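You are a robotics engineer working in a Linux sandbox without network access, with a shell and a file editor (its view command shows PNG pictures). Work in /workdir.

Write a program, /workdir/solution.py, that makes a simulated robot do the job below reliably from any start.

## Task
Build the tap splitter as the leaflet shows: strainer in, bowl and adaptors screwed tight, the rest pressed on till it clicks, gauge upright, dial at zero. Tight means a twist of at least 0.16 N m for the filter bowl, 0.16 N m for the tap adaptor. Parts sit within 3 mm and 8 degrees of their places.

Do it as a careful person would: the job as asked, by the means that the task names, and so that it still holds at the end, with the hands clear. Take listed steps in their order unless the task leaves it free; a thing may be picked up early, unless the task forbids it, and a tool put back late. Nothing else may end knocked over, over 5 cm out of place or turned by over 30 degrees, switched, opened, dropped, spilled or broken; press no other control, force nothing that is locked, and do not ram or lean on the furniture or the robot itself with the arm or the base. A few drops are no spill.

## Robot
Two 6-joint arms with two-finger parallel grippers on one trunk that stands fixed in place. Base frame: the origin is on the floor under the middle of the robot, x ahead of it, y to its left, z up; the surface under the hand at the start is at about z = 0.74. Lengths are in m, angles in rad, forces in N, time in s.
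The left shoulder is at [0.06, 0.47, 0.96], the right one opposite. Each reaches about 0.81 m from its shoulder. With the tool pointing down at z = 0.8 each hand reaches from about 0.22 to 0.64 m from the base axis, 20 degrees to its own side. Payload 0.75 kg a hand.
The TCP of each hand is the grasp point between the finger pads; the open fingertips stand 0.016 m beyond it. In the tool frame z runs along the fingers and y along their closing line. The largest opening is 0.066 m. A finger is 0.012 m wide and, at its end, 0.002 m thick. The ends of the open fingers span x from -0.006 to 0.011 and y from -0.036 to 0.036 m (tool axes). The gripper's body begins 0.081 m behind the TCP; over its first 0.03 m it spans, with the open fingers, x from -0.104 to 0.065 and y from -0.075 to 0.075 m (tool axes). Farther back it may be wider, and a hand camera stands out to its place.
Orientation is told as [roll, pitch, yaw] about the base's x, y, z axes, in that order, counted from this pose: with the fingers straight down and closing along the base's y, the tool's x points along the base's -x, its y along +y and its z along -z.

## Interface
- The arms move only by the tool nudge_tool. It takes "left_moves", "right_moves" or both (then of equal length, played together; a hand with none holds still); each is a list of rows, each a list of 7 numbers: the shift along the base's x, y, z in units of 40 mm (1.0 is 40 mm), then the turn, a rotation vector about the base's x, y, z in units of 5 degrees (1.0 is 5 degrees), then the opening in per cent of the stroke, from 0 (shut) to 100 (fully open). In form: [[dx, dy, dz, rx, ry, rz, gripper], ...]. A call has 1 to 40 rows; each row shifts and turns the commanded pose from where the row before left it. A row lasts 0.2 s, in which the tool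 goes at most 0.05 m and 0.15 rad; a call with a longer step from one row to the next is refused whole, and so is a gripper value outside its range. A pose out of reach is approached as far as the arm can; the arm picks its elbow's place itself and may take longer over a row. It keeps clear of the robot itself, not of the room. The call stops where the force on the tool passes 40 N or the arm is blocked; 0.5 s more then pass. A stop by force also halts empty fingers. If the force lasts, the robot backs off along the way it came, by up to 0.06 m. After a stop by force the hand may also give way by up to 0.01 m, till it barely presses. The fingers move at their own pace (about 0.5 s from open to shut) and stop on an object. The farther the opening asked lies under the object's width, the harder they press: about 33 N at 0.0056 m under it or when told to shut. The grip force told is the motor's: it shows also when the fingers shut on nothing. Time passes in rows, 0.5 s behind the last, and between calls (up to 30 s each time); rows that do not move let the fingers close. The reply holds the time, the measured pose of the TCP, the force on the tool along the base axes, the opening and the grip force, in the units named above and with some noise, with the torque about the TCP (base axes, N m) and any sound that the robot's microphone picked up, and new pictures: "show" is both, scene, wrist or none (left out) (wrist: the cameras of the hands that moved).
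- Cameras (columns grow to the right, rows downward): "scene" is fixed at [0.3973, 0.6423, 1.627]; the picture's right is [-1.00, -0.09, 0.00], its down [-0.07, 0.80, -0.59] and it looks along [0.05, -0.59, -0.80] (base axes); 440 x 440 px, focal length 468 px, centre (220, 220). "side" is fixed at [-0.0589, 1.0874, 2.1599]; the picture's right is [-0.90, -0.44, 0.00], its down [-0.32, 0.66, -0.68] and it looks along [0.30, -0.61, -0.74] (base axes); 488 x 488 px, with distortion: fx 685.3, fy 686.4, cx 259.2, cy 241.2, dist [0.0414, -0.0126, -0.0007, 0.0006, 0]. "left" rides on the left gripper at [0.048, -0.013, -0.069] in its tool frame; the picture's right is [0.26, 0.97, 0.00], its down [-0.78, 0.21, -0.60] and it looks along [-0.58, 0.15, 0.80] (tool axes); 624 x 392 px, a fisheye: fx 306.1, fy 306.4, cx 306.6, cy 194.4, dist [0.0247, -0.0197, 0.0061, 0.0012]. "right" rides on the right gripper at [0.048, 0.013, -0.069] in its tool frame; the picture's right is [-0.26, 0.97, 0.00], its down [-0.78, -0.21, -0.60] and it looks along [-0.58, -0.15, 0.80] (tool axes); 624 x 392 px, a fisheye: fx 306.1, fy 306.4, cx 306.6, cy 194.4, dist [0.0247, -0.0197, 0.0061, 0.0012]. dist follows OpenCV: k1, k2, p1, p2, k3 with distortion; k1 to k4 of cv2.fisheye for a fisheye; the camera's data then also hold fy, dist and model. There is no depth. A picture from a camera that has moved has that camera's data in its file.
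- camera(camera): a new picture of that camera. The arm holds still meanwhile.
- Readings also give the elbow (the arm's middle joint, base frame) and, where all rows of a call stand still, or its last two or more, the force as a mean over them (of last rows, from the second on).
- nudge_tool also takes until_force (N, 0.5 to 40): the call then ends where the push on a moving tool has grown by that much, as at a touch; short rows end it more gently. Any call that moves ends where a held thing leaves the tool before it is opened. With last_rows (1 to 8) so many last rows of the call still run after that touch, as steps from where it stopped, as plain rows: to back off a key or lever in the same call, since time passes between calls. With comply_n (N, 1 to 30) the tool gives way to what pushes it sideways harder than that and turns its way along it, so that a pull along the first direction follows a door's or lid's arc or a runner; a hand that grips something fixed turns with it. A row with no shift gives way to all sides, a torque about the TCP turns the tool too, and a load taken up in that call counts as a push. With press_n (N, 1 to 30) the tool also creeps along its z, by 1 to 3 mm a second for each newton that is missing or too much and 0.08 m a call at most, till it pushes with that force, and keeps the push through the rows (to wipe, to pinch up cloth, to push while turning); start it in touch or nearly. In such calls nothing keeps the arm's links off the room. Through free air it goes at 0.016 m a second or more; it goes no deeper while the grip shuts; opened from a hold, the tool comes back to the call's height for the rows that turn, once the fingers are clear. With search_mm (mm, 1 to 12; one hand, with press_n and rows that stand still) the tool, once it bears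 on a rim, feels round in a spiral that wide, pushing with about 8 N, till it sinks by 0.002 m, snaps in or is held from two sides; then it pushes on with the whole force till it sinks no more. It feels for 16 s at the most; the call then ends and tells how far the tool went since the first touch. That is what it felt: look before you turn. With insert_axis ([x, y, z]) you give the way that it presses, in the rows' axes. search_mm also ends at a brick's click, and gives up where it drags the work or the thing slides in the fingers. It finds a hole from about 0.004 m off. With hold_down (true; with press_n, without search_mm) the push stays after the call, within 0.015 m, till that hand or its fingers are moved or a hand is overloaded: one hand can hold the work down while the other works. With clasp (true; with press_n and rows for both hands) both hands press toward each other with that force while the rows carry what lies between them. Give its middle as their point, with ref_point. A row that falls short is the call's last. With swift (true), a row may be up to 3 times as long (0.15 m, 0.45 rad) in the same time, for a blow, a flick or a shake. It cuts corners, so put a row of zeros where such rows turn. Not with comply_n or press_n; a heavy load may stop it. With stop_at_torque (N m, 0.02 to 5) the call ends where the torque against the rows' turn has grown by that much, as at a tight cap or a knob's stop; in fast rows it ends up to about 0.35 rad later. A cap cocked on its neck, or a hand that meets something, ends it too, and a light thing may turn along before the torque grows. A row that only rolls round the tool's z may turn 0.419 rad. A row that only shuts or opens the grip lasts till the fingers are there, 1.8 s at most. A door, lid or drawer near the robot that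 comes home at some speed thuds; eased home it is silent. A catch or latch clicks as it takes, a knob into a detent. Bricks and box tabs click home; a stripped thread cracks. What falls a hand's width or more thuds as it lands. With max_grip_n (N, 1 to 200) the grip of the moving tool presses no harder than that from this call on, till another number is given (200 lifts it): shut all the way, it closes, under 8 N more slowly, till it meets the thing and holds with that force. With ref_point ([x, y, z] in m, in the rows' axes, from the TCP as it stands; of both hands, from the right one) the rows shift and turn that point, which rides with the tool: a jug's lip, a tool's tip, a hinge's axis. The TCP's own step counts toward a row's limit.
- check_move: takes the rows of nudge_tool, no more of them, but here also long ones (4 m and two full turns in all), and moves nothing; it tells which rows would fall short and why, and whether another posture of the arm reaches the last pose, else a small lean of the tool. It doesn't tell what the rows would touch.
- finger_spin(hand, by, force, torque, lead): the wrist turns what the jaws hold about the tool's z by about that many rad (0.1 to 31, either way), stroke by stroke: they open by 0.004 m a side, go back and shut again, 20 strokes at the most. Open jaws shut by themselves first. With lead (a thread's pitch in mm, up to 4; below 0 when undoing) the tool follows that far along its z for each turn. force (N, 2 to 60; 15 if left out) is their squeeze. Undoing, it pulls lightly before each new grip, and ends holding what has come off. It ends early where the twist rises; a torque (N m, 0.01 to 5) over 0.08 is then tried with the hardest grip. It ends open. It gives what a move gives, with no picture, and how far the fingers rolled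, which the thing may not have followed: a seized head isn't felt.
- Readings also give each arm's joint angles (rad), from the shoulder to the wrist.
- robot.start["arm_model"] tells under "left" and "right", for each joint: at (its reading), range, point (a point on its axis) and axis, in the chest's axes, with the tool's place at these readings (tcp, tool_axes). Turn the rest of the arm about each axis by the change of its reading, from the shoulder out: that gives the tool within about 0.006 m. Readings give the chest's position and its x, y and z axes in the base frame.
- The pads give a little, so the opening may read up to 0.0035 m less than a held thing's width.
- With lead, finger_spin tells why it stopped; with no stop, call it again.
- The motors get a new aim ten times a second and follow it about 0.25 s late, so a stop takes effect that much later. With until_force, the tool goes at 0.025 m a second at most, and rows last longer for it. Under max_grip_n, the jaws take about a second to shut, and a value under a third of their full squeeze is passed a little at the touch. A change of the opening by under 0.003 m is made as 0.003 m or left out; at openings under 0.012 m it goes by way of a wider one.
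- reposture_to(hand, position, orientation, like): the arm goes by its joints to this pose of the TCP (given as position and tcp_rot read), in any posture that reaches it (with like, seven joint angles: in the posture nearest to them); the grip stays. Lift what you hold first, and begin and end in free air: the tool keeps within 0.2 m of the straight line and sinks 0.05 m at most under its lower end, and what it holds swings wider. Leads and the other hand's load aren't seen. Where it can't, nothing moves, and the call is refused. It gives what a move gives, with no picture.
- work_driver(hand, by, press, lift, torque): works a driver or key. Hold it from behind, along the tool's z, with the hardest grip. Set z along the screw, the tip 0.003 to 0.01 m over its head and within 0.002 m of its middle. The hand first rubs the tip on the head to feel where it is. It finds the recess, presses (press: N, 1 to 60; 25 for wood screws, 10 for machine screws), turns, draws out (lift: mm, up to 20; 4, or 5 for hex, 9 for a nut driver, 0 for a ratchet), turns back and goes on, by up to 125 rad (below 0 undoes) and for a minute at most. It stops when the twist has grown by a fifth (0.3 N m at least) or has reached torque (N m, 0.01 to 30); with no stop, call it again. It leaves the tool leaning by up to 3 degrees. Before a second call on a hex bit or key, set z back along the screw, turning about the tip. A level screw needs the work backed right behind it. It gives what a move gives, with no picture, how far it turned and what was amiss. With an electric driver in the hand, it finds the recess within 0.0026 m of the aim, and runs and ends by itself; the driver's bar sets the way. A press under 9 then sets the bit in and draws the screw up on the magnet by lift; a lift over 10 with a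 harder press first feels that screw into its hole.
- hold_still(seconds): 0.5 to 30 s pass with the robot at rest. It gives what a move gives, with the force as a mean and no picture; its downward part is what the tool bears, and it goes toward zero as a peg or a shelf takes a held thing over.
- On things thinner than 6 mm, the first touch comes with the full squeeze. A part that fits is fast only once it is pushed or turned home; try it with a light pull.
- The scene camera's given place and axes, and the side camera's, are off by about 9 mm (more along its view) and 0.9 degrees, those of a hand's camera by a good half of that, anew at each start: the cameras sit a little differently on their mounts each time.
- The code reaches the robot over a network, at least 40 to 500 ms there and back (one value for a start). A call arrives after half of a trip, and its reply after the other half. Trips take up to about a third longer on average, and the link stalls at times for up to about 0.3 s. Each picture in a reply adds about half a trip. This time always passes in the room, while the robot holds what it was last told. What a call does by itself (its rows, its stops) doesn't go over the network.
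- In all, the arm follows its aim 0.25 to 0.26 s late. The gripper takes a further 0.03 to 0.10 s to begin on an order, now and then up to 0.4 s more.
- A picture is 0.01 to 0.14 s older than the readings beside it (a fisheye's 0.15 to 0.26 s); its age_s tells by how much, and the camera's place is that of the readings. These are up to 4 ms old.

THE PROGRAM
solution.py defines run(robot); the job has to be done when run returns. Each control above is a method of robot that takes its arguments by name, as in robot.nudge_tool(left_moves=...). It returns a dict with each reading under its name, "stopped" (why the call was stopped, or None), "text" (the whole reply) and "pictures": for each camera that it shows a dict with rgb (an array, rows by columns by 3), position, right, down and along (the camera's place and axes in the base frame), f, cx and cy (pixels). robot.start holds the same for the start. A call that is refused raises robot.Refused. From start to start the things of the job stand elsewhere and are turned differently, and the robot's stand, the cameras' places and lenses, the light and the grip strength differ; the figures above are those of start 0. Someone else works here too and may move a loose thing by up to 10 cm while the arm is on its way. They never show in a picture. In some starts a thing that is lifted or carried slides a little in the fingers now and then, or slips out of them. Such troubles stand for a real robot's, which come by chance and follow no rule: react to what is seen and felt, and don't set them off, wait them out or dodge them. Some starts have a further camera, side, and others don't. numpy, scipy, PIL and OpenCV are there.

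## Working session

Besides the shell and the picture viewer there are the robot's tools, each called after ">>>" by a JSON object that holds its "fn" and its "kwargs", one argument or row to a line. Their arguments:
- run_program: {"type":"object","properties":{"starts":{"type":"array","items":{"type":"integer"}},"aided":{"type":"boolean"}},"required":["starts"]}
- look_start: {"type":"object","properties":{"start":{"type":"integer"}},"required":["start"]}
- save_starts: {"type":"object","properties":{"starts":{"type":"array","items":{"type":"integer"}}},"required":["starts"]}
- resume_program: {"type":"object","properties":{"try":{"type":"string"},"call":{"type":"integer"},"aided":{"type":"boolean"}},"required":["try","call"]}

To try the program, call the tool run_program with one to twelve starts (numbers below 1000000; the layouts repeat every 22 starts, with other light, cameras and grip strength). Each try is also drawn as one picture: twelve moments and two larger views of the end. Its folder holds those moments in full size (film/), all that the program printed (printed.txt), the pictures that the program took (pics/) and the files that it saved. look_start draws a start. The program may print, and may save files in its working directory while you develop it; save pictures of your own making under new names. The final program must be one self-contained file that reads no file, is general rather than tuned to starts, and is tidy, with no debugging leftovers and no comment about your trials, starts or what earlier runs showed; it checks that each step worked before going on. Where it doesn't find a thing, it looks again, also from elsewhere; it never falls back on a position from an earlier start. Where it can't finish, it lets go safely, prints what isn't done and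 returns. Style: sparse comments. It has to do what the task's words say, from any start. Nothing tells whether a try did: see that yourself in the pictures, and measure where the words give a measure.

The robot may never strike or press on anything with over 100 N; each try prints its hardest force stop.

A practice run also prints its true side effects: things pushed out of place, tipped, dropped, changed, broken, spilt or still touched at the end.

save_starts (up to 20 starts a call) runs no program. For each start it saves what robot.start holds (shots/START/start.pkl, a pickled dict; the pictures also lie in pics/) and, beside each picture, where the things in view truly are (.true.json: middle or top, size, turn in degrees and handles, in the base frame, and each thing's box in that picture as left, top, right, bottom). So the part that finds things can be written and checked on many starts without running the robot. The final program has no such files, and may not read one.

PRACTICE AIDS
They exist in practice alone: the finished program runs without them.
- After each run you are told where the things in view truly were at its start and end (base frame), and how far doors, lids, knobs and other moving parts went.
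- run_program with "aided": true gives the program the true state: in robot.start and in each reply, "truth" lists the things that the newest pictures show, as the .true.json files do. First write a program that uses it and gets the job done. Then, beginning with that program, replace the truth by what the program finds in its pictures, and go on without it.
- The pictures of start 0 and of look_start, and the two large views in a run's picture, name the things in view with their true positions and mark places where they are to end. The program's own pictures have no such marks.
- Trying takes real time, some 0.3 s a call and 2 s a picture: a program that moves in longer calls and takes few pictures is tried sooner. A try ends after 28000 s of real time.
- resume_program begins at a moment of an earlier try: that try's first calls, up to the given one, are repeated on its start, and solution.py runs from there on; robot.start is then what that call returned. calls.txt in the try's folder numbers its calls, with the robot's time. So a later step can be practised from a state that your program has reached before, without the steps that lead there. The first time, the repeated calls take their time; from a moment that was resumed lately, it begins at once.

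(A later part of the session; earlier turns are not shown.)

```bash
cd /workdir; sed -n 1,420p solution.py
```

```text
"""Builds the tap splitter: models of its parts are fitted to the hand cameras' pictures."""
import collections
import functools
import itertools

import cv2
import numpy as np
from scipy import ndimage
from scipy.optimize import least_squares
from scipy.spatial.transform import Rotation

MM, DEG = 0.001, np.pi / 180
TABLE = 0.74
X, Y, Z = np.eye(3)
norm, inv = np.linalg.norm, np.linalg.inv


# ---------------------------------------------------------------- poses

def unit(v):
    return v / np.maximum(norm(v, axis=-1, keepdims=True), 1e-12)


def wrap(a, period=2 * np.pi):
    return (a + period / 2) % period - period / 2


def rot(v):
    angle = np.sqrt(v[0] ** 2 + v[1] ** 2 + v[2] ** 2) + 1e-30
    k = np.array([[0, -v[2], v[1]], [v[2], 0, -v[0]], [-v[1], v[0], 0]]) / angle
    return np.eye(3) + np.sin(angle) * k + (1 - np.cos(angle)) * k @ k


def rotvec(r):
    return Rotation.from_matrix(r).as_rotvec()


def swing(a, b):
    """The shortest rotation vector that turns direction a into b."""
    axis = np.cross(a, b)
    return unit(axis) * np.arctan2(norm(axis), np.dot(a, b))


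def angle(a, b):
    return np.arctan2(norm(np.cross(a, b)), np.dot(a, b))


def heading(v):
    return np.arctan2(v[1], v[0])


def level(a):
    return np.array([np.cos(a), np.sin(a), 0.0])


def pose(p=(0, 0, 0), r=np.eye(3)):
    t = np.eye(4)
    t[:3, :3], t[:3, 3] = r, p
    return t


def spin(axis, angles):
    """Poses turned by these angles about axis 0, 1 or 2."""
    t, i, j = np.tile(np.eye(4), np.shape(angles) + (1, 1)), (axis + 1) % 3, (axis + 2) % 3
    t[..., i, i], t[..., j, j], t[..., j, i], t[..., i, j] = np.cos(angles), np.cos(angles), np.sin(angles), -np.sin(angles)
    return t


def apply(t, points):
    return np.asarray(points) @ t[:3, :3].T + t[:3, 3]


def moved(t, step):
    """Pose t shifted by step[:3] and turned about its own origin by step[3:], in the outer axes."""
    return pose(t[:3, 3] + step[:3], rot(step[3:]) @ t[:3, :3])


def shifted(t, shift):
    return pose(t[:3, 3] + shift, t[:3, :3])


def between(a, b):
    return np.concatenate([b[..., :3, 3] - a[..., :3, 3], rotvec(b[..., :3, :3] @ a[..., :3, :3].swapaxes(-1, -2))], -1)


# ---------------------------------------------------------------- solid models (mm in, m out)

(NOTHING, TOP, GREEN, BRASS, BLACK, SLATE, GREY, WHITE, RED, ORANGE, BLUE, LIME, YELLOW, GLASS, MESH, FINGER, PAPER,
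 PRINT) = range(18)


class Shape:
    """A union of cone frusta and convex prisms, with the lines on it that can show as edges."""

    def __init__(self, spacing=1.5):
        self.spacing = spacing
        self.cones, self.prisms, self.lines = [], [], []

    def count(self, length):
        return int(length / self.spacing + 0.37) + 1

    def line(self, a, b):
        a, b = np.array(a, float), np.array(b, float)
        n = self.count(norm(b - a))
        self.lines.append(np.c_[(a + np.outer((np.arange(n) + 0.5) / n, b - a)) * MM, np.tile(unit(b - a), (n, 1))])

    def lathe(self, profile, at=(0, 0, 0), axis=Z, edges=True):
        """Rows of (height, radius[, colour from here on])."""
        at, frame = np.array(at, float), rot(swing(Z, axis)) if axis[2] > -0.99 else np.diag([1.0, -1, -1])
        colour, slope = None, None
        for a, b in zip(profile, list(profile[1:]) + [None]):
            before, colour = (colour, slope), a[2] if len(a) > 2 else colour
            slope = np.arctan2(b[1] - a[1], b[0] - a[0]) if b else None
            if b and b[0] - a[0] > 0.01:
                self.cones.append([*(at + a[0] * axis) * MM, *axis, (b[0] - a[0]) * MM, a[1] * MM, b[1] * MM,
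                                   colour, edges])
            if edges and (slope is None or before[0] != colour or abs(slope - before[1]) > 25 * DEG):
                turn = np.linspace(0, 2 * np.pi, max(8, self.count(2 * np.pi * a[1])), endpoint=False)
                ring = np.c_[np.cos(turn), np.sin(turn), 0 * turn] @ frame.T
                self.lines.append(np.c_[(at + a[0] * axis + a[1] * ring) * MM, np.cross(axis, ring)])
        return self

    def disc(self, radius, colour, at, axis=Z):
        return self.lathe([(0, radius, colour), (0.05, radius)], at, axis)

    def prism(self, foot, head, colour, edges=True):
        foot, head = np.array(foot, float), np.array(head, float)
        middle, planes = np.r_[foot, head].mean(0), []
        sides = np.stack([foot, np.roll(foot, -1, 0), np.roll(head, -1, 0), head], 1)
        for face in [foot, head, *sides]:
            centre = face.mean(0)
            normal = unit(np.cross(face - centre, np.roll(face, -1, 0) - centre).sum(0))
            normal *= np.sign(normal @ (centre - middle))
            planes.append([*normal, normal @ centre * MM])
        self.prisms.append((planes + planes[:1] * (10 - len(planes)), np.r_[foot, head] * MM, colour))
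        for a, b, c, d in sides if edges else []:
            self.line(d, c)
            if norm(d - a) > 1:
                self.line(a, b)
                self.line(a, d)
        return self

    def slab(self, outline, low, high, colour):
        return self.prism([(x, y, low) for x, y in outline], [(x, y, high) for x, y in outline], colour)

    def box(self, x, y, half_x, half_y, low, high, colour, corner=0):
        quarter = [(half_x, half_y - corner), (half_x - corner, half_y)] if corner else [(half_x, half_y)]
        half = quarter + [(-a, b) for a, b in quarter[::-1]]
        return self.slab([(x + s * a, y + s * b) for s in (1, -1) for a, b in half], low, high, colour)

    def done(self):
        cones = self.cones = np.array(self.cones).reshape(-1, 11)
        self.lines = np.concatenate(self.lines) if self.lines else np.zeros((0, 6))
        self.planes = np.array([p[0] for p in self.prisms]).reshape(-1, 10, 4)
        self.colours = np.array(list(cones[:, 9]) + [p[2] for p in self.prisms], int)
        self.centres = np.array(list(cones[:, :3] + cones[:, 3:6] * cones[:, 6:7] / 2)
                                + [p[1].mean(0) for p in self.prisms])
        self.radii = np.r_[np.hypot(cones[:, 6] / 2, cones[:, 7:9].max(1)),
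                           [norm(p[1] - p[1].mean(0), axis=1).max() for p in self.prisms]]
        turn = np.linspace(0, 2 * np.pi, 24, endpoint=False)
        rings = [c[:3] + c[3:6] * h + r * np.c_[np.cos(turn), np.sin(turn), 0 * turn] @ rot(swing(Z, c[3:6])).T
                 for c in cones for h, r in ((0, c[7]), (c[6], c[8]))]
        self.corners = np.concatenate(rings + [p[1] for p in self.prisms])
        self.middle = (self.corners.min(0) + self.corners.max(0)) / 2
        self.radius = norm(self.corners - self.middle, axis=1).max()
        counts = [self.count(h / MM) if h > 0.9 * MM else 0 for h in cones[:, 6] * cones[:, 10]]
        self.limbs = np.array([(i, (k + 0.5) / n, side) for i, n in enumerate(counts)
                               for k in range(n) for side in (-1, 1)]).reshape(-1, 3)
        return self

    def outline(self, eye):
        """Points and tangents of the fixed lines and of the cones' limbs as seen from eye."""
        c = self.cones[self.limbs[:, 0].astype(int)]
        axis, slope, along = c[:, 3:6], (c[:, 8] - c[:, 7]) / c[:, 6], self.limbs[:, 1] * c[:, 6]
        height = ((eye - c[:, :3]) * axis).sum(1)
        out = eye - c[:, :3] - height[:, None] * axis
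        cos = np.clip((c[:, 7] + slope * height) / (norm(out, axis=1) + 1e-9), -1, 1)
        radial = cos[:, None] * unit(out) + (self.limbs[:, 2]
                                             * np.sqrt(1 - cos ** 2))[:, None] * np.cross(axis, unit(out))
        points = c[:, :3] + along[:, None] * axis + (c[:, 7] + slope * along)[:, None] * radial
        points[abs(cos) == 1] = eye
        return np.r_[self.lines[:, :3], points], np.r_[self.lines[:, 3:], unit(axis + slope[:, None] * radial)]

    def cast(self, eye, rays):
        """Distance and colour of the first hit of each ray."""
        near = np.flatnonzero(((self.middle - eye) ** 2).sum() - (rays @ (self.middle - eye)) ** 2 < self.radius ** 2)
        offset = self.centres - eye
        ray, solid = np.nonzero((offset ** 2).sum(1) - (rays[near] @ offset.T) ** 2 < self.radii ** 2)
        ray = near[ray]
        hits, round_ = np.full(len(ray), np.inf), solid < len(self.cones)
        with np.errstate(divide='ignore', invalid='ignore'):
            c, d = self.cones[solid[round_]], rays[ray[round_]]
            e, slope = eye - c[:, :3], (c[:, 8] - c[:, 7]) / c[:, 6]
            ez, dz = (e * c[:, 3:6]).sum(1), (d * c[:, 3:6]).sum(1) + 1e-12
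            near, far = np.sort([-ez / dz, (c[:, 6] - ez) / dz], 0)
            r = c[:, 7] + slope * ez
            qa, qb = 1 - dz ** 2 * (1 + slope ** 2), (e * d).sum(1) - ez * dz - r * slope * dz
            qc = (e * e).sum(1) - ez ** 2 - r ** 2
            wall = (-qb - np.sqrt(qb ** 2 - qa * qc)) / qa
            hits[round_] = np.where((qa * near + 2 * qb) * near + qc <= 0, near,
                                    np.where((wall >= near) & (wall <= far), wall, np.inf))
            planes = self.planes[solid[~round_] - len(self.cones)]
            facing = np.einsum('nfk,nk->nf', planes[..., :3], rays[ray[~round_]]) + 1e-12
            t = (planes[..., 3] - planes[..., :3] @ eye) / facing
            near, far = np.where(facing < 0, t, -np.inf).max(1), np.where(facing > 0, t, np.inf).min(1)
            hits[~round_] = np.where(near <= far, near, np.inf)
        order = np.flatnonzero((hits > 0) & (hits < np.inf))
        order = order[np.argsort(-hits[order])]
        depth, colour = np.full(len(rays), np.inf), np.zeros(len(rays), int)
        depth[ray[order]], colour[ray[order]] = hits[order], self.colours[solid[order]]
        return depth, colour

    def distance(self, points, within):
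        """Distance of each point from the surface (below 0 inside), but no more than within."""
        near = np.flatnonzero(norm(points - self.middle, axis=1) < self.radius + within)
        offset = (points[near] ** 2).sum(1)[:, None] - 2 * points[near] @ self.centres.T + (self.centres ** 2).sum(1)
        point, solid = np.nonzero(offset < (self.radii + within) ** 2)
        point, round_, gaps = near[point], solid < len(self.cones), np.zeros(len(point))
        c = self.cones[solid[round_]]
        e = points[point[round_]] - c[:, :3]
        along = (e * c[:, 3:6]).sum(1)
        out = norm(e - along[:, None] * c[:, 3:6],
                   axis=1) - c[:, 7] - (c[:, 8] - c[:, 7]) * np.clip(along / c[:, 6], 0, 1)
        along = abs(along - c[:, 6] / 2) - c[:, 6] / 2
        gaps[round_] = np.where((out > 0) & (along > 0), np.hypot(out, along), np.maximum(out, along))
        planes = self.planes[solid[~round_] - len(self.cones)]
        gaps[~round_] = (np.einsum('nfk,nk->nf', planes[..., :3], points[point[~round_]]) - planes[..., 3]).max(1)
        result = np.full(len(points), float(within))
        np.minimum.at(result, point, gaps)
        return result


def cast(scene, eye, rays):
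    """Distance, colour and index of what each ray meets in a list of (shape, pose)."""
    depth, colour, index = np.full(len(rays), np.inf), np.zeros(len(rays), int), np.full(len(rays), -1)
    for i, (shape, at) in enumerate(scene):
        d, c = shape.cast(apply(inv(at), eye), rays @ at[:3, :3])
        nearer = d < depth
        depth[nearer], colour[nearer], index[nearer] = d[nearer], c[nearer], i
    return depth, colour, index


def board_shape():
    s = Shape(2.5).box(0, 0, 199.5, 89.4, 0, 16, GREEN)
    for x, y in itertools.product((-190, 190), (-80, 80)):
        s.lathe([(16, 3.7, GREY), (18.1, 3.7)], (x, y, 0))
    s.lathe([(-179.2, 12, BRASS), (165.9, 12)], (0, 45.5, 34.2), X)
    nut = [(45.5 + 17 * np.cos(k * np.pi / 3), 34.2 + 17 * np.sin(k * np.pi / 3)) for k in range(6)]
    for a, b in ((-197.3, -179.2), (165.9, 183.9)):
        s.prism([(a, y, z) for y, z in nut], [(b, y, z) for y, z in nut], BRASS)
    s.lathe([(16, 21.9, BLACK), (53, 21.9), (53, 18), (63.1, 16.7)], (*FILTER, 0)).disc(10.2, BLACK, (*FILTER, 63.1))
    s.box(*TIMER, 35.6, 35.5, 16, 54.4, SLATE, 2).box(*TIMER, 4.37, 2.18, 54.4, 65.9, WHITE)
    for valve, outlet in zip(VALVES, OUTLETS):
        s.lathe([(outlet[1], 9.3, BRASS), (45.5, 9.3)], (valve[0], 0, 34.3), Y)
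        s.lathe([(16, 12.7, BRASS), (43, 13.1), (49.5, 10.1)], (*valve, 0)).box(*valve, 4.26, 2.36, 49.5, 59, BRASS)
        s.lathe([(16, 14.85, BRASS), (51.6, 14.85), (51.6, 13), (63.4, 12.1)], (*outlet, 0))
        s.disc(8.8, BRASS, (*outlet, 63.4))
    return s.lathe([(34, 9.9, BRASS), (57.2, 9.9), (57.2, 5.65), (68.5, 5.65)], (*POST, 0)).done()


def leaflet_shape():
    def face(u, v, proud=0.0):
        return u, v * 0.485 - 0.875 * proud, v * 0.875 + 0.485 * proud

    side = [(0, 0), face(0, 297)[1:], (150, 260), (190, 0)]
    s = Shape(6).prism([(-210, y, z) for y, z in side], [(210, y, z) for y, z in side], PAPER)
    sketch = np.array([(-58, 37), (-40, 64), (58, 44), (42, 14)])
    patches = [([(73, 19), (195, 19), (195, 74), (73, 74)], GREEN), (sketch, GREEN), (sketch + (-131, 181), GREEN)]
    patches += [(sketch * 0.9 + (134 * i, 3 + 84 * j), PRINT) for i, j in ((-1, 0), (-1, 1), (0, 1), (1, 1))]
    for outline, colour in patches:
        s.prism([face(u, v) for u, v in outline], [face(u, v, 0.3) for u, v in outline], colour)
    return s.done()


def handle_shape():
    s = Shape(1).lathe([(0, 8.9, RED), (14, 8.9), (16.1, 7)])
    wing = [(6, 1), (21.8, 1), (21.8, 17.6), (19, 20.8), (11.5, 20.8), (6, 15)]
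    for k in (-1, 1):
        s.prism([(k * x, -2.75, z) for x, z in wing], [(k * x, 2.75, z) for x, z in wing], RED)
    return s.done()


def gauge_shape():
    s = Shape(1).lathe([(0, 10.8, BRASS), (14.6, 10.8), (14.6, 22.1, BLACK), (29.5, 22.1)]).disc(19.9, WHITE,
                                                                                                 (0, 0, 29.5))
    for k in range(11):
        out, side = level((225 - 27 * k) * DEG)[:2], level((135 - 27 * k) * DEG)[:2]
        s.slab([out * r + side * w for r, w in ((14.4, -0.5), (18.5, -0.5), (18.5, 0.5), (14.4, 0.5))],
               29.5, 29.6, MESH)
    out, side = level(225 * DEG)[:2], level(135 * DEG)[:2]
    return s.slab([out + side * 1.3, out * 15.5, out - side * 1.3], 29.5, 29.7, RED).disc(1.9, BLACK,
                                                                                          (0, 0, 29.7)).done()


def socket(profile, mouth):
    return Shape(1).lathe(profile).disc(mouth, BLACK, (0, 0, 0), -Z).done()


def finger_sections(opening, side):
    """Cross-sections of one finger: at its tip, where its straight edges end, and at its root."""
    return [[(x, side * (opening / 2 / MM + y), z)
             for x, y in ((near, inner), (far, inner), (far, outer), (near, outer))]
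            for z, near, far, inner, outer in ((15, 8.62, -1.51, 0, 1.23), (-30, 18.22, -17.5, 4.45, 19.75),
                                               (-75, 26, -33, 8, 30))]


def finger_shape(opening):
    s = Shape(1.5)
    for side in (-1, 1):
        tip, waist, root = finger_sections(opening, side)
        s.prism(tip, waist, FINGER, False).prism(waist, root, FINGER, False)
        s.lathe([(5, 12, FINGER), (28, 12)], (17, side * opening / 2 / MM, -51), side * Y, False)
        for k in range(4):
            s.line(tip[k], waist[k])
            s.line(tip[k], tip[k - 1])
    return s.done()


FILTER, TIMER, POST = (-148.2, 45.5), (-68.1, 40.5), (115, 49.3)
VALVES, OUTLETS = [(x, -4.7) for x in (9.9, 79.9, 149.9)], [(x, -59.7) for x in (9.9, 79.9, 149.9)]
BOARD, LEAFLET = board_shape(), leaflet_shape()
TABLETOP = Shape().prism(*([(2e3 * x, 2e3 * y, z) for x, y in ((-1, -1), (1, -1), (1, 1), (-1, 1))] for z in (-30, 0)),
                         TOP, False).done()
SHAPES = {
    'strainer': Shape(1).lathe([(0, 9.7, RED), (6, 9.7), (6, 9.5, MESH), (44, 9.5), (44, 9.7, RED), (50, 9.7)])
    .disc(6.85, BLACK, (0, 0, 50)).disc(6.85, BLACK, (0, 0, 0), -Z).done(),
    'bowl': socket([(0, 21.7, BLACK), (14, 21.7), (14, 20.3, GLASS), (53.5, 20.3), (56.2, 17.7)], 17.9),
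    'adaptor': socket([(0, 16.4, GREY), (16, 16.4), (18, 14.5), (18, 7.8), (23.6, 7.8), (27.3, 6.1), (30, 7.7),
                       (33.2, 7.7, BLACK), (36, 7.7, GREY), (38.3, 7.7), (40, 6.4)], 13),
    'handle': handle_shape(),
    'dial': Shape(1).lathe([(0, 20.9, ORANGE), (14.9, 20.9), (17.8, 19.6)])
    .slab([(-6.2, -8.1), (6.2, -8.1), (0, 18.65)], 17.8, 18.3, WHITE).done(),
    'gauge': gauge_shape(),
    'connector': socket([(0, 14.9, LIME), (22, 14.9), (24.8, 13), (24.8, 11.2, BLACK), (29.5, 11.2), (29.5, 12.3),
                         (31.5, 13.8), (43.7, 13.8), (47.8, 9.9), (47.8, 8.5, YELLOW), (72, 8.5)], 7.9),
    'sprinkler': socket([(0, 14.9, BLUE), (22.3, 14.9), (25.8, 13), (25.8, 9.9), (33.3, 9.9), (42.3, 23.1),
                         (48.4, 23.1)], 7.9),
    'nozzle': socket([(0, 14.9, ORANGE), (22, 14.9), (24.8, 13), (24.8, 11.2, BLACK), (31.6, 11.2), (31.6, 13, ORANGE),
                      (45.4, 13), (73.9, 6)], 7.9),
}


def box_points(low, high, spacing=13):
    axes = [np.linspace(a, b, int((b - a) / spacing) + 2) for a, b in zip(low, high)]
    points = np.array(list(itertools.product(*axes)))
    return points[((points == low) | (points == high)).any(1)] * MM


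# The right gripper's rail, its plate, the camera, the housing opposite and the wrist; the left one mirrors it.
BODY = np.concatenate([box_points((-23, -76, -98), (23, 76, -70), 16), box_points((-37, -40, -98), (32, 40, -85), 24),
                       box_points((40, -1, -90), (63, 27, -69)), box_points((-105, -23, -135), (-82, 23, -96)),
                       box_points((-70, -23, -135), (-35, 23, -108), 18),
                       box_points((-38, -38, -240), (38, 38, -150), 39)])


def finger_points(opening):
    points = []
    for side in (-1, 1):
        tip, waist, root = (np.r_[s, (s + np.roll(s, 1, 0)) / 2] for s in np.array(finger_sections(opening, side)))
        points += [tip + k * (waist - tip) for k in (0, 0.1, 0.22, 0.36, 0.5, 0.66, 0.82)]
        points += [waist + k * (root - waist) for k in (0, 0.2, 0.45)]
        points += [[(x, side * (opening / 2 / MM + y), z) for x, z in ((25, -42), (29, -51), (20, -62), (-20, -62))
                    for y in (7, 17, 29)]]
    return np.concatenate(points) * MM


# ---------------------------------------------------------------- arms

DOWN = np.diag([-1.0, 1.0, -1.0])
UPPER, BEND = np.hypot(0.06, 0.3), np.arctan2(0.06, 0.3)
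LOWEST, HIGHEST = np.array([-2.0, -1.5, 0.52, -2.8, 0.2, -2.9]), np.array([2.0, 1.21, 2.9, 2.8, 2.1, 2.9])
STROKE = 0.066
STIFFNESS = np.array([200, 210, 280, 150, 150, 100])


def forward(q):
    """Tool pose from the shoulder for rows of six joint angles."""
    a, b, c, d, e, f = np.moveaxis(q, -1, 0)
    return (spin(2, a) @ spin(1, b) @ pose((0.06, 0, 0.3)) @ spin(1, c) @ pose((0, 0, 0.3))
            @ spin(2, d) @ spin(1, e) @ spin(2, f) @ pose((0, 0, 0.2)))


def backward(t):
    """Joint angles for tool poses from the shoulder; beyond reach the elbow is straight."""
    wrist = t[..., :3, 3] - 0.2 * t[..., :3, 2]
    elbow = np.arccos(np.clip(((wrist ** 2).sum(-1) - UPPER ** 2 - 0.09) / (0.6 * UPPER), -1, 1))
    turn = np.arctan2(wrist[..., 1], wrist[..., 0])
    lift = (np.arctan2(norm(wrist[..., :2], axis=-1), wrist[..., 2])
            - np.arctan2(0.3 * np.sin(elbow), UPPER + 0.3 * np.cos(elbow)))
    m = spin(1, -lift - elbow) @ spin(2, -turn) @ t
    return np.stack([turn, lift - BEND, elbow + BEND, np.arctan2(m[..., 1, 2], m[..., 0, 2]),
                     np.arccos(np.clip(m[..., 2, 2], -1, 1)), np.arctan2(m[..., 2, 1], -m[..., 2, 0])], -1)


def jacobian(q):
    return between(forward(q), forward(q + 1e-6 * np.eye(6))).T / 1e-6


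def leeway(q):
    return np.minimum(q - LOWEST, HIGHEST - q).min(-1)


def play(q):
    """How far the command has to lead each joint on its way back and on its way forth, for friction and weight."""
    reach = norm(forward(q)[:2, 3])
    return -np.array([3, 88 * reach, 14, 3.5, 3.5, 4]) * 1e-3, np.array([3, -10 * reach, 2, 3.5, 3.5, 4]) * 1e-3


class Mishap(Exception):
    """Something went otherwise than planned, so the step has to be taken up anew."""


TROUBLES = (Mishap, ValueError)


class Arm:
    """One arm. Joint angles are as read; poses are true ones, by way of the calibrated errors."""

    def __init__(self, robot, hand):
        self.robot, self.hand, self.side = robot, hand, 1 if hand == 'left' else -1
```

```bash
cd /workdir; sed -n 420,860p solution.py
```

```text
        self.robot, self.hand, self.side = robot, hand, 1 if hand == 'left' else -1
        self.shoulder = pose(np.add(robot.start['chest position'], robot.start['arm_model'][hand]['point'][1]))
        self.grip, self.table_colour, self.clicked = 100, None, False
        self.take(robot.start)
        shot = robot.start['pictures'][hand]
        axes = Rotation.from_matrix(np.array([shot['right'], shot['down'], shot['along']]).T).as_matrix()
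        self.stated_mount = pose((0.048, -0.013 * self.side, -0.0697), self.read[:3, :3].T @ axes)
        self.correct(np.zeros(18))
        self.resync()

    def correct(self, errors):
        self.base, self.offsets = moved(self.shoulder, errors[:6]), errors[6:12]
        self.mount = moved(self.stated_mount, errors[12:])

    def tool(self, q=None):
        return self.base @ forward((self.joints if q is None else q) + self.offsets)

    def solve(self, tool):
        return backward(inv(self.base) @ tool) - self.offsets

    def take(self, reply):
        self.reply, self.opening = reply, reply[self.hand + '_opening']
        self.wrench = np.r_[reply[self.hand + '_contact_force'], reply[self.hand + '_ft_torque']]
        heard = str(reply.get('heard'))
        self.clicked = 'snap' in heard or 'click' in heard or self.clicked and 'pop' not in heard
        turn = Rotation.from_euler('xyz', reply[self.hand + '_tcp_rot']).as_matrix()
        self.read = pose(reply[self.hand + '_position'], turn @ DOWN)
        self.joints = backward(inv(self.shoulder) @ self.read)

    def resync(self):
        self.aim, self.planned, self.lead, self.trim, self.unsure = self.read, self.joints, np.zeros(6), np.zeros(6), True

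    def begin(self, q):
        """Goes to these joint angles by an absolute command, so that the commanded pose is known from here on."""
        aim = self.shoulder @ forward(q)
        turn = Rotation.from_matrix(aim[:3, :3] @ DOWN).as_euler('xyz')
        try:
            self.take(self.robot.reposture_to(hand=self.hand, position=list(aim[:3, 3]), orientation=list(turn),
                                              like=self.reply[self.hand + '_joint angles']))
        except self.robot.Refused:
            self.follow([q])
            self.unsure = True
            return
        self.resync()
        if not self.reply['stopped']:
            self.aim, self.planned, self.unsure = aim, q, False

    def nudge(self, rows, **options):
        try:
            self.take(self.robot.nudge_tool(**{self.hand + '_moves': rows}, **options))
        except self.robot.Refused as refusal:
            self.resync()
            raise Mishap('a move was refused (%s)' % refusal)

    def send(self, aims, **options):
        """Commands a list of joint angles, one row or more for each. Tells whether all rows ran."""
        rows = []
        for aim in self.shoulder @ forward(np.array(aims)):
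            step = between(self.aim, aim)
            count = int(max(norm(step[:3]) / 0.045, norm(step[3:]) / 0.14)) + 1
            rows += [[*step[:3] / count / 0.04, *step[3:] / count / (5 * DEG), self.grip]] * count
            self.aim = aim
        for first in range(0, len(rows), 40):
            self.nudge(rows[first:first + 40], **options)
            if self.reply['stopped'] or 'out of reach' in self.reply['text']:
                self.resync()
                return False
        return True

    def follow(self, route, pace=1.0, force=np.zeros(3), **options):
        """Goes through these joint angles, pushing with the force; each joint is led by its friction's play."""
        aims = []
        for goal in route:
            poses = forward(np.linspace(self.planned, goal, 9))
            steps = between(poses[:-1], poses[1:])
            rows = 8 * max(norm(steps[:, :3], axis=1).max() / 0.04, norm(steps[:, 3:], axis=1).max() / 0.13)
            for q in np.linspace(self.planned, goal, int(rows / pace) + 2)[1:]:
                self.lead = np.clip(self.lead + 4 * (q - self.planned), *play(q))
                self.planned = q
                aims.append(q + self.lead + self.trim + (jacobian(q)[:3].T @ force / STIFFNESS if force.any() else 0))
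        return self.send(aims, **options)

    def settle(self, goal, way=-Z, tolerance=1.2 * MM, route=()):
        """Comes to the goal with every joint moving as it will go on along way, till the lag is learnt."""
        q = self.solve(goal)
        signs = np.where(self.solve(shifted(goal, 0.01 * way)) - q > -1e-3, 1, -1)
        signs[1] = 1
        back = signs * np.array([8, 16, 12, 14, 12, 14]) * 1e-3
        for _ in range(5):
            arrived = self.follow([*route, q - back, q - back, q - back / 2, q, q], 0.7)
            route, miss = (), between(goal, self.tool())
            if norm(miss[:3]) > 0.03 or norm(miss[3:]) > 0.15:
                raise Mishap('the arm did not get to its place')
            if arrived:
                self.trim = self.trim + (q - self.joints) * (0.4 if norm(miss[:3]) < 3 * MM else 0.7)
            along = miss[:3] @ way
            if (norm(miss[:3] - along * way) < tolerance and abs(along) < 0.002 + tolerance
                    and norm(miss[3:]) < 0.01 + 8 * tolerance):
                break

    def push(self, force, line=None):
        """Pushes down on what it touches with this force, keeping to the vertical through the pose line if given."""
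        borne = np.zeros(6) if line is None else np.array([12, 12, 0, 0.6, 0.6, 0.3])
        excess = self.wrench - np.r_[Z * force, 0, 0, 0] - np.clip(self.wrench, -borne, borne)
        excess *= [0.5, 0.5, 1, 0.5, 0.5, 0.5]
        aim = backward(inv(self.shoulder) @ self.aim) + jacobian(self.joints).T @ excess / STIFFNESS
        if line is not None:
            aim += 0.8 * (self.solve(shifted(line, Z * (self.tool()[2, 3] - line[2, 3]))) - self.joints)
        self.send([aim] * 3)
        self.planned = self.joints

    def seek(self, force):
        """Feels round for the hole under the held part and pushes it in."""
        self.nudge([[0] * 6 + [self.grip]] * 2, press_n=force, search_mm=4, insert_axis=[0, 0, -1])
        self.resync()


# ---------------------------------------------------------------- pictures

# Per colour: mean and spread of red-green, green-blue and log brightness, in hundredths, relative to the table top.
TINTS = np.array([
    (0, 0, 0, 1e-3, 1e-3, 1e-3), (0, 0, -12, 1.3, 1.5, 32), (-16, 6, -72, 4, 3, 40), (6, 17, -70, 5.5, 3.5, 48),
    (-2, -4, -120, 2.5, 2.5, 35), (-3, -6, -75, 2, 2, 42), (-2, -5, -67, 1.6, 1.8, 32), (-2, -4, 5, 1.6, 1.8, 28),
    (27, -1, -72, 6, 3, 38), (20, 12, -48, 3.5, 3.5, 34), (-9, -23, -60, 3, 4, 38), (-22, 11, -68, 5, 3, 30),
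    (2, 23, -40, 2.5, 3.8, 34), (-4.5, -6, -25, 1.9, 2.1, 24), (-1, -2, -50, 1.8, 2, 25), (-1, -3, -130, 3, 3, 34),
    (-1.5, -3.5, -10, 1.6, 1.8, 35), (-10, 2, -50, 6, 4, 30)], np.float32) / 100
STRAY = 0.04


def tint(rgb):
    total = rgb.sum(-1) + 0.15
    return np.stack([(rgb[..., 0] - rgb[..., 1]) / total, (rgb[..., 1] - rgb[..., 2]) / total,
                     np.log(np.maximum(total, 0.1) / 3.15)], -1)


def likeness(tints, colours):
    """How well tints fit these colours, which fade in the shade."""
    model = TINTS[colours]
    shade = tints[..., 2:] - model[..., 2:3]
    hue = (tints[..., :2] - model[..., :2] * np.clip(1 + 0.7 * shade, 0.3, 1)) / model[..., 3:5]
    return np.exp(-0.5 * ((hue ** 2).sum(-1) + (shade[..., 0] / model[..., 5]) ** 2))


class Picture:
    """What a hand's fisheye camera saw, with colours relative to the table top's."""

    def __init__(self, shot, arm):
        self.arm, self.joints, self.fingers = arm, arm.joints, finger_shape(arm.opening)
        self.focal, self.centre = np.array([shot['f'], shot['fy']]), np.array([shot['cx'], shot['cy']])
        self.angles = np.linspace(0, 1.3, 400)
        self.radii = self.angles * np.polyval([*shot['dist'][::-1], 1], self.angles ** 2)
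        rgb = cv2.GaussianBlur(shot['rgb'].astype(np.float32), (0, 0), 0.6)
        self.size, some = np.array(rgb.shape[1::-1]), rgb[::3, ::3].reshape(-1, 3)
        if arm.table_colour is None:
            arm.table_colour = np.median(some[some.sum(1) > np.percentile(some.sum(1), 65)], 0)
        for _ in range(3):
            plain = likeness(tint(some / arm.table_colour), TOP) > 0.4
            if plain.mean() > 0.1:
                arm.table_colour = np.median(some[plain], 0)
        self.rgb = rgb / arm.table_colour
        self.tints = tint(self.rgb)
        self.refresh()

    def refresh(self):
        self.tool = self.arm.tool(self.joints)
        self.pose = self.tool @ self.arm.mount
        self.eye = self.pose[:3, 3]

    def project(self, points):
        """Pixels of points, and which of them lie in the picture."""
        p = (points - self.eye) @ self.pose[:3, :3]
        out = np.hypot(p[..., 0], p[..., 1]) + 1e-12
        off = np.arctan2(out, p[..., 2])
        pixels = p[..., :2] * (np.interp(off, self.angles, self.radii) / out)[..., None] * self.focal + self.centre
        return pixels, (off < 1.07) & ((pixels > 3) & (pixels < self.size - 4)).all(-1)

    def rays(self, pixels):
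        p = (pixels - self.centre) / self.focal
        off = np.interp(norm(p, axis=-1), self.radii, self.angles)
        return np.concatenate([unit(p) * np.sin(off)[..., None], np.cos(off)[..., None]], -1) @ self.pose[:3, :3].T

    def edges(self, shape, at, scene, reach):
        """For each visible edge point of the shape: how it moves with the pose, and where edges lie across it."""
        points, tangents = shape.outline(apply(inv(at), self.eye))
        points, tangents = apply(at, points), tangents @ at[:3, :3].T
        pixels, inside = self.project(points)
        distance = norm(points - self.eye, axis=1)
        inside &= (distance > 0.02) & (norm(np.cross(tangents, points - self.eye), axis=1) > 0.25 * distance)
        scene = [(shape, at), *scene] + ([] if shape is self.fingers else [(self.fingers, self.tool)])
        inside[inside] = cast(scene, self.eye, unit(points[inside] - self.eye))[0] > distance[inside] - 0.6 * MM
        points, pixels = points[inside], pixels[inside]
        along = unit(self.project(points + 1e-4 * tangents[inside])[0] - pixels)
        across = along[:, ::-1] * [1, -1]
        depth, colours, owners = cast(scene, self.eye, self.rays(np.r_[pixels - 1.5 * across, pixels + 1.5 * across]))
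        hidden = (owners > 0) & (depth < np.tile(distance[inside], 2) - 3 * MM)
        keep = ~hidden.reshape(2, -1).any(0) & (owners == 0).reshape(2, -1).any(0)
        if not keep.any():
            return np.zeros((0, 6)), *np.zeros((2, 0, 4 * reach + 1)), np.zeros(0, bool)
        points, pixels, along, across = points[keep], pixels[keep], along[keep], across[keep]
        first, second = colours.reshape(2, -1)[:, keep, None]
        offsets = np.arange(-reach - 2, reach + 2.1, 0.5)
        line = pixels[:, None] + offsets[:, None] * across[:, None]
        profile = sum(cv2.remap(self.rgb, (line + k * along[:, None]).astype(np.float32), None, cv2.INTER_CUBIC,
                                borderMode=cv2.BORDER_REPLICATE) for k in (-1, 0, 1)) / 3
        slope = norm(profile[:, 4:-2] - profile[:, 2:-4], axis=2)
        before, here, after = slope[:, :-2], slope[:, 1:-1], slope[:, 2:]
        peak = (here > before) & (here >= after)
        places = offsets[4:-4] + np.where(peak, (before - after) / np.minimum(before - 2 * here + after, -1e-6) / 4, 0)
        a, b = likeness(tint(profile), first) + STRAY, likeness(tint(profile), second) + STRAY
        strong = (first != second)[:, 0]
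        sides = np.where(strong[:, None], (a / (a + b))[:, :-8] * (b / (a + b))[:, 8:],
                         0.4 * (a[:, :-8] * a[:, 8:]) ** 0.25)
        weights = peak * here ** 3 / (here ** 2 + 0.07 ** 2) * sides
        weights *= (weights / (weights.max(1, keepdims=True) + 1e-9)) ** 0.5 / (here + 1e-9)
        gain = np.stack([((self.project(points + 1e-5 * e)[0] - pixels) * across).sum(1) / 1e-5 for e in np.eye(3)], 1)
        return np.c_[gain, np.cross(points - at[:3, 3], gain)], places, weights, strong

    def backdrop(self, scene):
        """For every second pixel: how far the known scene is, and how well it explains the colour."""
        pixels = np.stack(np.meshgrid(*[np.arange(0, n, 2) for n in self.size]), -1)
        depth, colours, _ = cast([(self.fingers, self.tool), *scene], self.eye, self.rays(pixels).reshape(-1, 3))
        colours = colours.reshape(pixels.shape[:2])
        explained = np.maximum.reduce([likeness(self.tints[::2, ::2], np.roll(colours, k, (0, 1)))
                                       for k in ((0, 0), (0, 1), (0, -1), (1, 0), (-1, 0))])
        return ndimage.minimum_filter(depth.reshape(colours.shape), 3), explained

    def votes(self, points, colours, backdrop, slack=0.006):
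        """How much the pixel of each point speaks for its colour (0 to 1), and whether it can be seen."""
        pixels, seen = self.project(points)
        u, v = np.moveaxis(np.where(seen[..., None], pixels + 0.5, 0).astype(int), -1, 0)
        like = likeness(self.tints[v, u], colours)
        seen &= norm(points - self.eye, axis=-1) < backdrop[0][v // 2, u // 2] + slack
        return like / (like + backdrop[1][v // 2, u // 2] + STRAY) * seen, seen

    def evidence(self, shape, at, backdrop, shifts=np.zeros((1, 3)), grid=36):
        """For each shift of the shape: the area that speaks for it and the area in sight, in square metres."""
        sight = apply(at, shape.middle) - self.eye
        side = unit(np.cross(sight, [0.3, 0.9, 0.1]))
        steps = np.linspace(-1, 1, grid) * shape.radius
        rays = unit(sight + steps[:, None, None] * side + steps[:, None] * np.cross(unit(sight), side))
        depth, colours, _ = cast([(shape, at)], self.eye, rays.reshape(-1, 3))
        hit = depth < np.inf
        points = self.eye + rays.reshape(-1, 3)[hit] * depth[hit, None]
        votes, seen = self.votes(points + shifts[:, None], colours[hit], backdrop)
        return np.array([votes.sum(1), seen.sum(1)]) * (steps[1] - steps[0]) ** 2


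def fit(shape, at, pictures, scene, spread, reaches=(8, 4, 2, 2), axes=np.eye(3), prior=None):
    """Moves a shape onto the pictures' edges. Gives its pose, the information on it and the share of edges met."""
    prior, frame = at if prior is None else prior, np.kron(np.eye(2), axes)
    stiffness = frame @ np.diag(1 / np.square(spread)) @ frame.T
    for reach in reaches:
        gain, places, weights, strong = map(np.concatenate, zip(*[p.edges(shape, at, scene, reach) for p in pictures]))
        step, pull = np.zeros(6), stiffness @ between(at, prior)
        for sigma in np.geomspace(reach / 2, max(0.5, reach / 5), 6):
            near = weights * np.exp(-0.5 * ((places - (gain @ step)[:, None]) / sigma) ** 2)
            total = near.sum(1)
            met = total / (total + 0.06)
            weighted = gain.T * met * np.where(strong, 1, 0.4) / (4 * sigma ** 2)
            information = weighted @ gain
            step = np.linalg.solve(information + stiffness, pull + weighted @ ((near * places).sum(1) / (total + 1e-9)))
        at = moved(at, step)
    return at, information, met[strong].sum() / (strong.sum() + 10)


def sweep(shape, poses, shifts, pictures, backdrops, grid):
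    """The given poses, each with the shift at which the colours fit it best; the best first."""
    found = []
    for at in poses:
        support, area = sum(p.evidence(shape, at, b, shifts, grid) for p, b in zip(pictures, backdrops))
        score = support - 0.4 * area
        found.append((score.max(), shifted(at, shifts[score.argmax()])))
    return [at for _, at in sorted(found, key=lambda f: -f[0])]


def scan(shape, poses, pictures, backdrops, span, count, grid=18):
    steps = np.linspace(-span, span, count)
    return sweep(shape, poses, np.array([(x, y, 0) for x in steps for y in steps]), pictures, backdrops, grid)


# ---------------------------------------------------------------- what is where

# Tool places (x, y, z, yaw, pitch) of the left hand for a survey of its side; the right hand mirrors them.
SURVEY = [(0.61, 0.44, 1.04, -200, 40), (0.31, 0.21, 0.98, -10, 20), (0.46, 0.17, 0.94, -100, 20),
          (0.47, 0.16, 0.96, -140, -30), (0.48, 0.12, 0.99, -180, 40), (0.42, 0.55, 1.02, -100, 10),
          (0.4, 0.47, 0.98, -120, 40)]
PARKED = np.array([0.25, -0.3, 1.9, 0, 1.5, 0.6])
ERRORS = np.r_[[0.015] * 3, 0.01, 0.01, 0.001, [0.025] * 6, [0.006] * 3, [0.01] * 3]
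GROUND, TABLE_MIDDLE = (TABLETOP, pose((0, 0, TABLE))), (0.5, 0)


def mirrored(q, arm):
    return q * [arm.side, 1, 1, arm.side, 1, arm.side]


def lookout(arm, x, y, z, yaw, pitch):
    turn = rot(Z * arm.side * yaw * DEG) @ rot(Y * pitch * DEG) @ DOWN
    return backward(inv(arm.shoulder) @ pose((x, y * arm.side, z), turn))


class Bench:
    """The table with the board and the parts on it, as the hand cameras see it."""

    def __init__(self, robot):
        self.robot = robot
        self.arms = [Arm(robot, hand) for hand in ('left', 'right')]
        self.sightings, self.errors = [], np.r_[np.zeros(36), TABLE_MIDDLE, 0]
        self.board = pose((*TABLE_MIDDLE, TABLE))

    def shoot(self, arm):
        return Picture(self.robot.camera(camera=arm.hand)['pictures'][arm.hand], arm)

    def sight(self, picture, at, information, of_board):
        """Notes where the camera is as seen from the board or from the fingers."""
        lever = np.eye(6)
        lever[:3, 3:] = np.cross(np.eye(3), at[:3, 3] - picture.eye).T
        frame = np.kron(np.eye(2), at[:3, :3])
        doubt = inv(frame.T @ lever.T @ information @ lever @ frame + np.eye(6))
        doubt += np.diag(np.repeat([3e-4, 1.5e-3] if of_board else [1.5e-4, 1.5e-3], 3) ** 2)
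        weight = np.linalg.cholesky(inv(doubt)).T
        self.sightings.append((picture.arm, of_board, picture.joints, inv(at) @ picture.pose, weight))

    def calibrate(self):
        """Finds the errors of the arms' stands, joints and cameras, and the board's place, from all sightings."""
        def misfit(x):
            self.board = pose((*x[36:38], TABLE), rot(Z * x[38]))
            rest = [x[:36] / np.tile(ERRORS, 2), (x[36:] - self.errors[36:]) * 0.01]
            for arm, errors in zip(self.arms, (x[:18], x[18:36])):
                arm.correct(errors)
                own = [s[1:] for s in self.sightings if s[0] is arm]
                if own:
                    of_board, joints, seen, weight = map(np.array, zip(*own))
                    camera = np.where(of_board[:, None, None], inv(self.board) @ arm.tool(joints),
                                      np.eye(4)) @ arm.mount
                    miss = np.einsum('nij,nj->ni', weight, between(seen, camera))
                    rest.append((miss / (1 + (miss ** 2).sum(1, keepdims=True) / 100) ** 0.25).ravel())
            return np.concatenate(rest)
        self.errors = least_squares(misfit, self.errors, x_scale=0.01, xtol=1e-4, ftol=1e-4, max_nfev=12).x
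        misfit(self.errors)

    def sight_fingers(self, picture):
        picture.refresh()
        at, information, met = fit(picture.fingers, picture.tool, [picture], [], [0.008] * 3 + [0.015] * 3,
                                   (40, 25, 12, 6, 3, 2))
        if met > 0.5:
            self.sight(picture, at, information, False)
            self.calibrate()

    def sight_board(self, picture, span):
        """Fits the board to the picture, after a search over the span, and calibrates with it if it fits well."""
        picture.refresh()
        at, backdrops = self.board, [picture.backdrop([GROUND])]
        rough = range(-180, 180, 10) if span > 0.1 else range(-6, 7, 3)
        for turns, *grids in ((rough, span, 19, 30), (range(-6, 7, 2), span / 8, 7, 40)):
            at = scan(BOARD, [at @ spin(2, a * DEG) for a in turns], [picture], backdrops, *grids)[0]
        at, information, met = fit(BOARD, at, [picture], [GROUND], [0.03] * 3 + [0.06] * 3, (16, 10, 6, 3, 2))
        if met > 0.58:
            self.sight(picture, at, information, True)
            self.calibrate()
        return met > 0.58

    def board_sightings(self, *arms):
        return sum(of_board for arm, of_board, *_ in self.sightings if arm in arms)

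    def calibrate_fingers(self):
        for arm in self.arms:
            self.sight_fingers(Picture(self.robot.start['pictures'][arm.hand], arm))
            arm.begin(mirrored(PARKED, arm))
            arm.grip = 35
            arm.follow([arm.planned] * 4)
            self.sight_fingers(self.shoot(arm))
            arm.grip = 100

    def survey(self):
        """Takes pictures of both sides of the table, from higher up if need be, and calibrates the arms on the board."""
        for change in ((0, 0, 0, 0, 0), (-0.02, 0, 0.04, -10, 0), (-0.04, 0.04, 0.07, -15, 0)):
            pictures = []
            for arm in self.arms:
                for view in np.add(SURVEY, change):
                    arm.follow([np.clip(lookout(arm, *view), LOWEST, HIGHEST)] * 3)
                    pictures.append(self.shoot(arm))
                arm.follow([mirrored(PARKED, arm)])
            waiting = pictures[1:] + pictures[:1]
            for widest in (0.2, 0.06):
                for picture in list(waiting):
                    span = 0.06 if self.board_sightings(picture.arm) < 4 else 0.02
                    if self.sight_board(picture, span if self.board_sightings(*self.arms) else widest):
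                        waiting.remove(picture)
            if min(map(self.board_sightings, self.arms)) >= 3:
                for picture in pictures:
                    picture.refresh()
                return pictures
        raise Mishap('the board is not to be found')


COUNTS = dict(strainer=1, bowl=1, adaptor=3, handle=3, dial=1, gauge=1, connector=1, sprinkler=1, nozzle=1)
# Telling colours of each kind with their heights over the table, and their places along its axis if off its middle.
SIGNS = dict(strainer=[(RED, 48), (RED, 10)], bowl=[(GLASS, 25)], adaptor=[(GREY, 16)], handle=[(RED, 12)],
             dial=[(ORANGE, 14)], gauge=[(WHITE, 30), (BRASS, 22)], connector=[(LIME, 16)], sprinkler=[(BLUE, 30)],
             nozzle=[(ORANGE, 18)])
SIGN_PLACES = dict(strainer=3, connector=12)
KEYED = dict(handle=np.pi, dial=2 * np.pi, gauge=2 * np.pi)
ON_TABLE, ON_BOARD = [0.01, 0.01, 6e-4, 2e-3, 2e-3, 0.5], [0.01, 0.01, 0.005, 0.15, 0.15, 0.5]


def rests(kind):
    """The poses in which a part can lie on the table, with its middle over the origin."""
    shape, tilts = SHAPES[kind], np.arange(-1, 182) * DEG
    heights = -((shape.corners - shape.middle) @ spin(0, tilts)[:, 2, :3].T).min(0)
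    stable = [i for i in range(1, 182) if heights[i] <= heights[max(i - 15, 0):i + 16].min()]
    return [pose((0, 0, TABLE + heights[i])) @ spin(0, tilts[i]) @ pose(-shape.middle) for i in stable]


RESTS = {kind: rests(kind)[:2] if kind == 'strainer' else rests(kind) for kind in SHAPES}


class Part:
    def __init__(self, kind, at, score):
        self.kind, self.shape, self.pose, self.score = kind, SHAPES[kind], at, score
        self.mounted, self.turned = False, 0.0

    @property
    def middle(self):
        return apply(self.pose, self.shape.middle)


def judge(shape, at, pictures, backdrops):
    """The share of the shape's visible area whose colours speak for it."""
    support, area = sum(p.evidence(shape, at, b) for p, b in zip(pictures, backdrops))[:, 0]
    return support / (area + 0.5 * shape.radius ** 2)


def needle_turned(at, pictures):
    """An upright gauge's pose, turned so that its needle lies where the pictures show red."""
    turns = np.arange(0, 360, 3) * DEG
    spokes = spin(2, turns + 225 * DEG)[:, None, :3, 0] * np.arange(4, 13)[:, None] * MM + Z * 30 * MM
    red = 0
    for picture in pictures:
        pixels, seen = picture.project(apply(at, spokes))
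        rgb = cv2.remap(picture.rgb, pixels.astype(np.float32), None, cv2.INTER_LINEAR)
        red = red + (np.clip(rgb[..., 0] - rgb[..., 1] + 0.04, 0, 0.2) * seen).sum(1)
```

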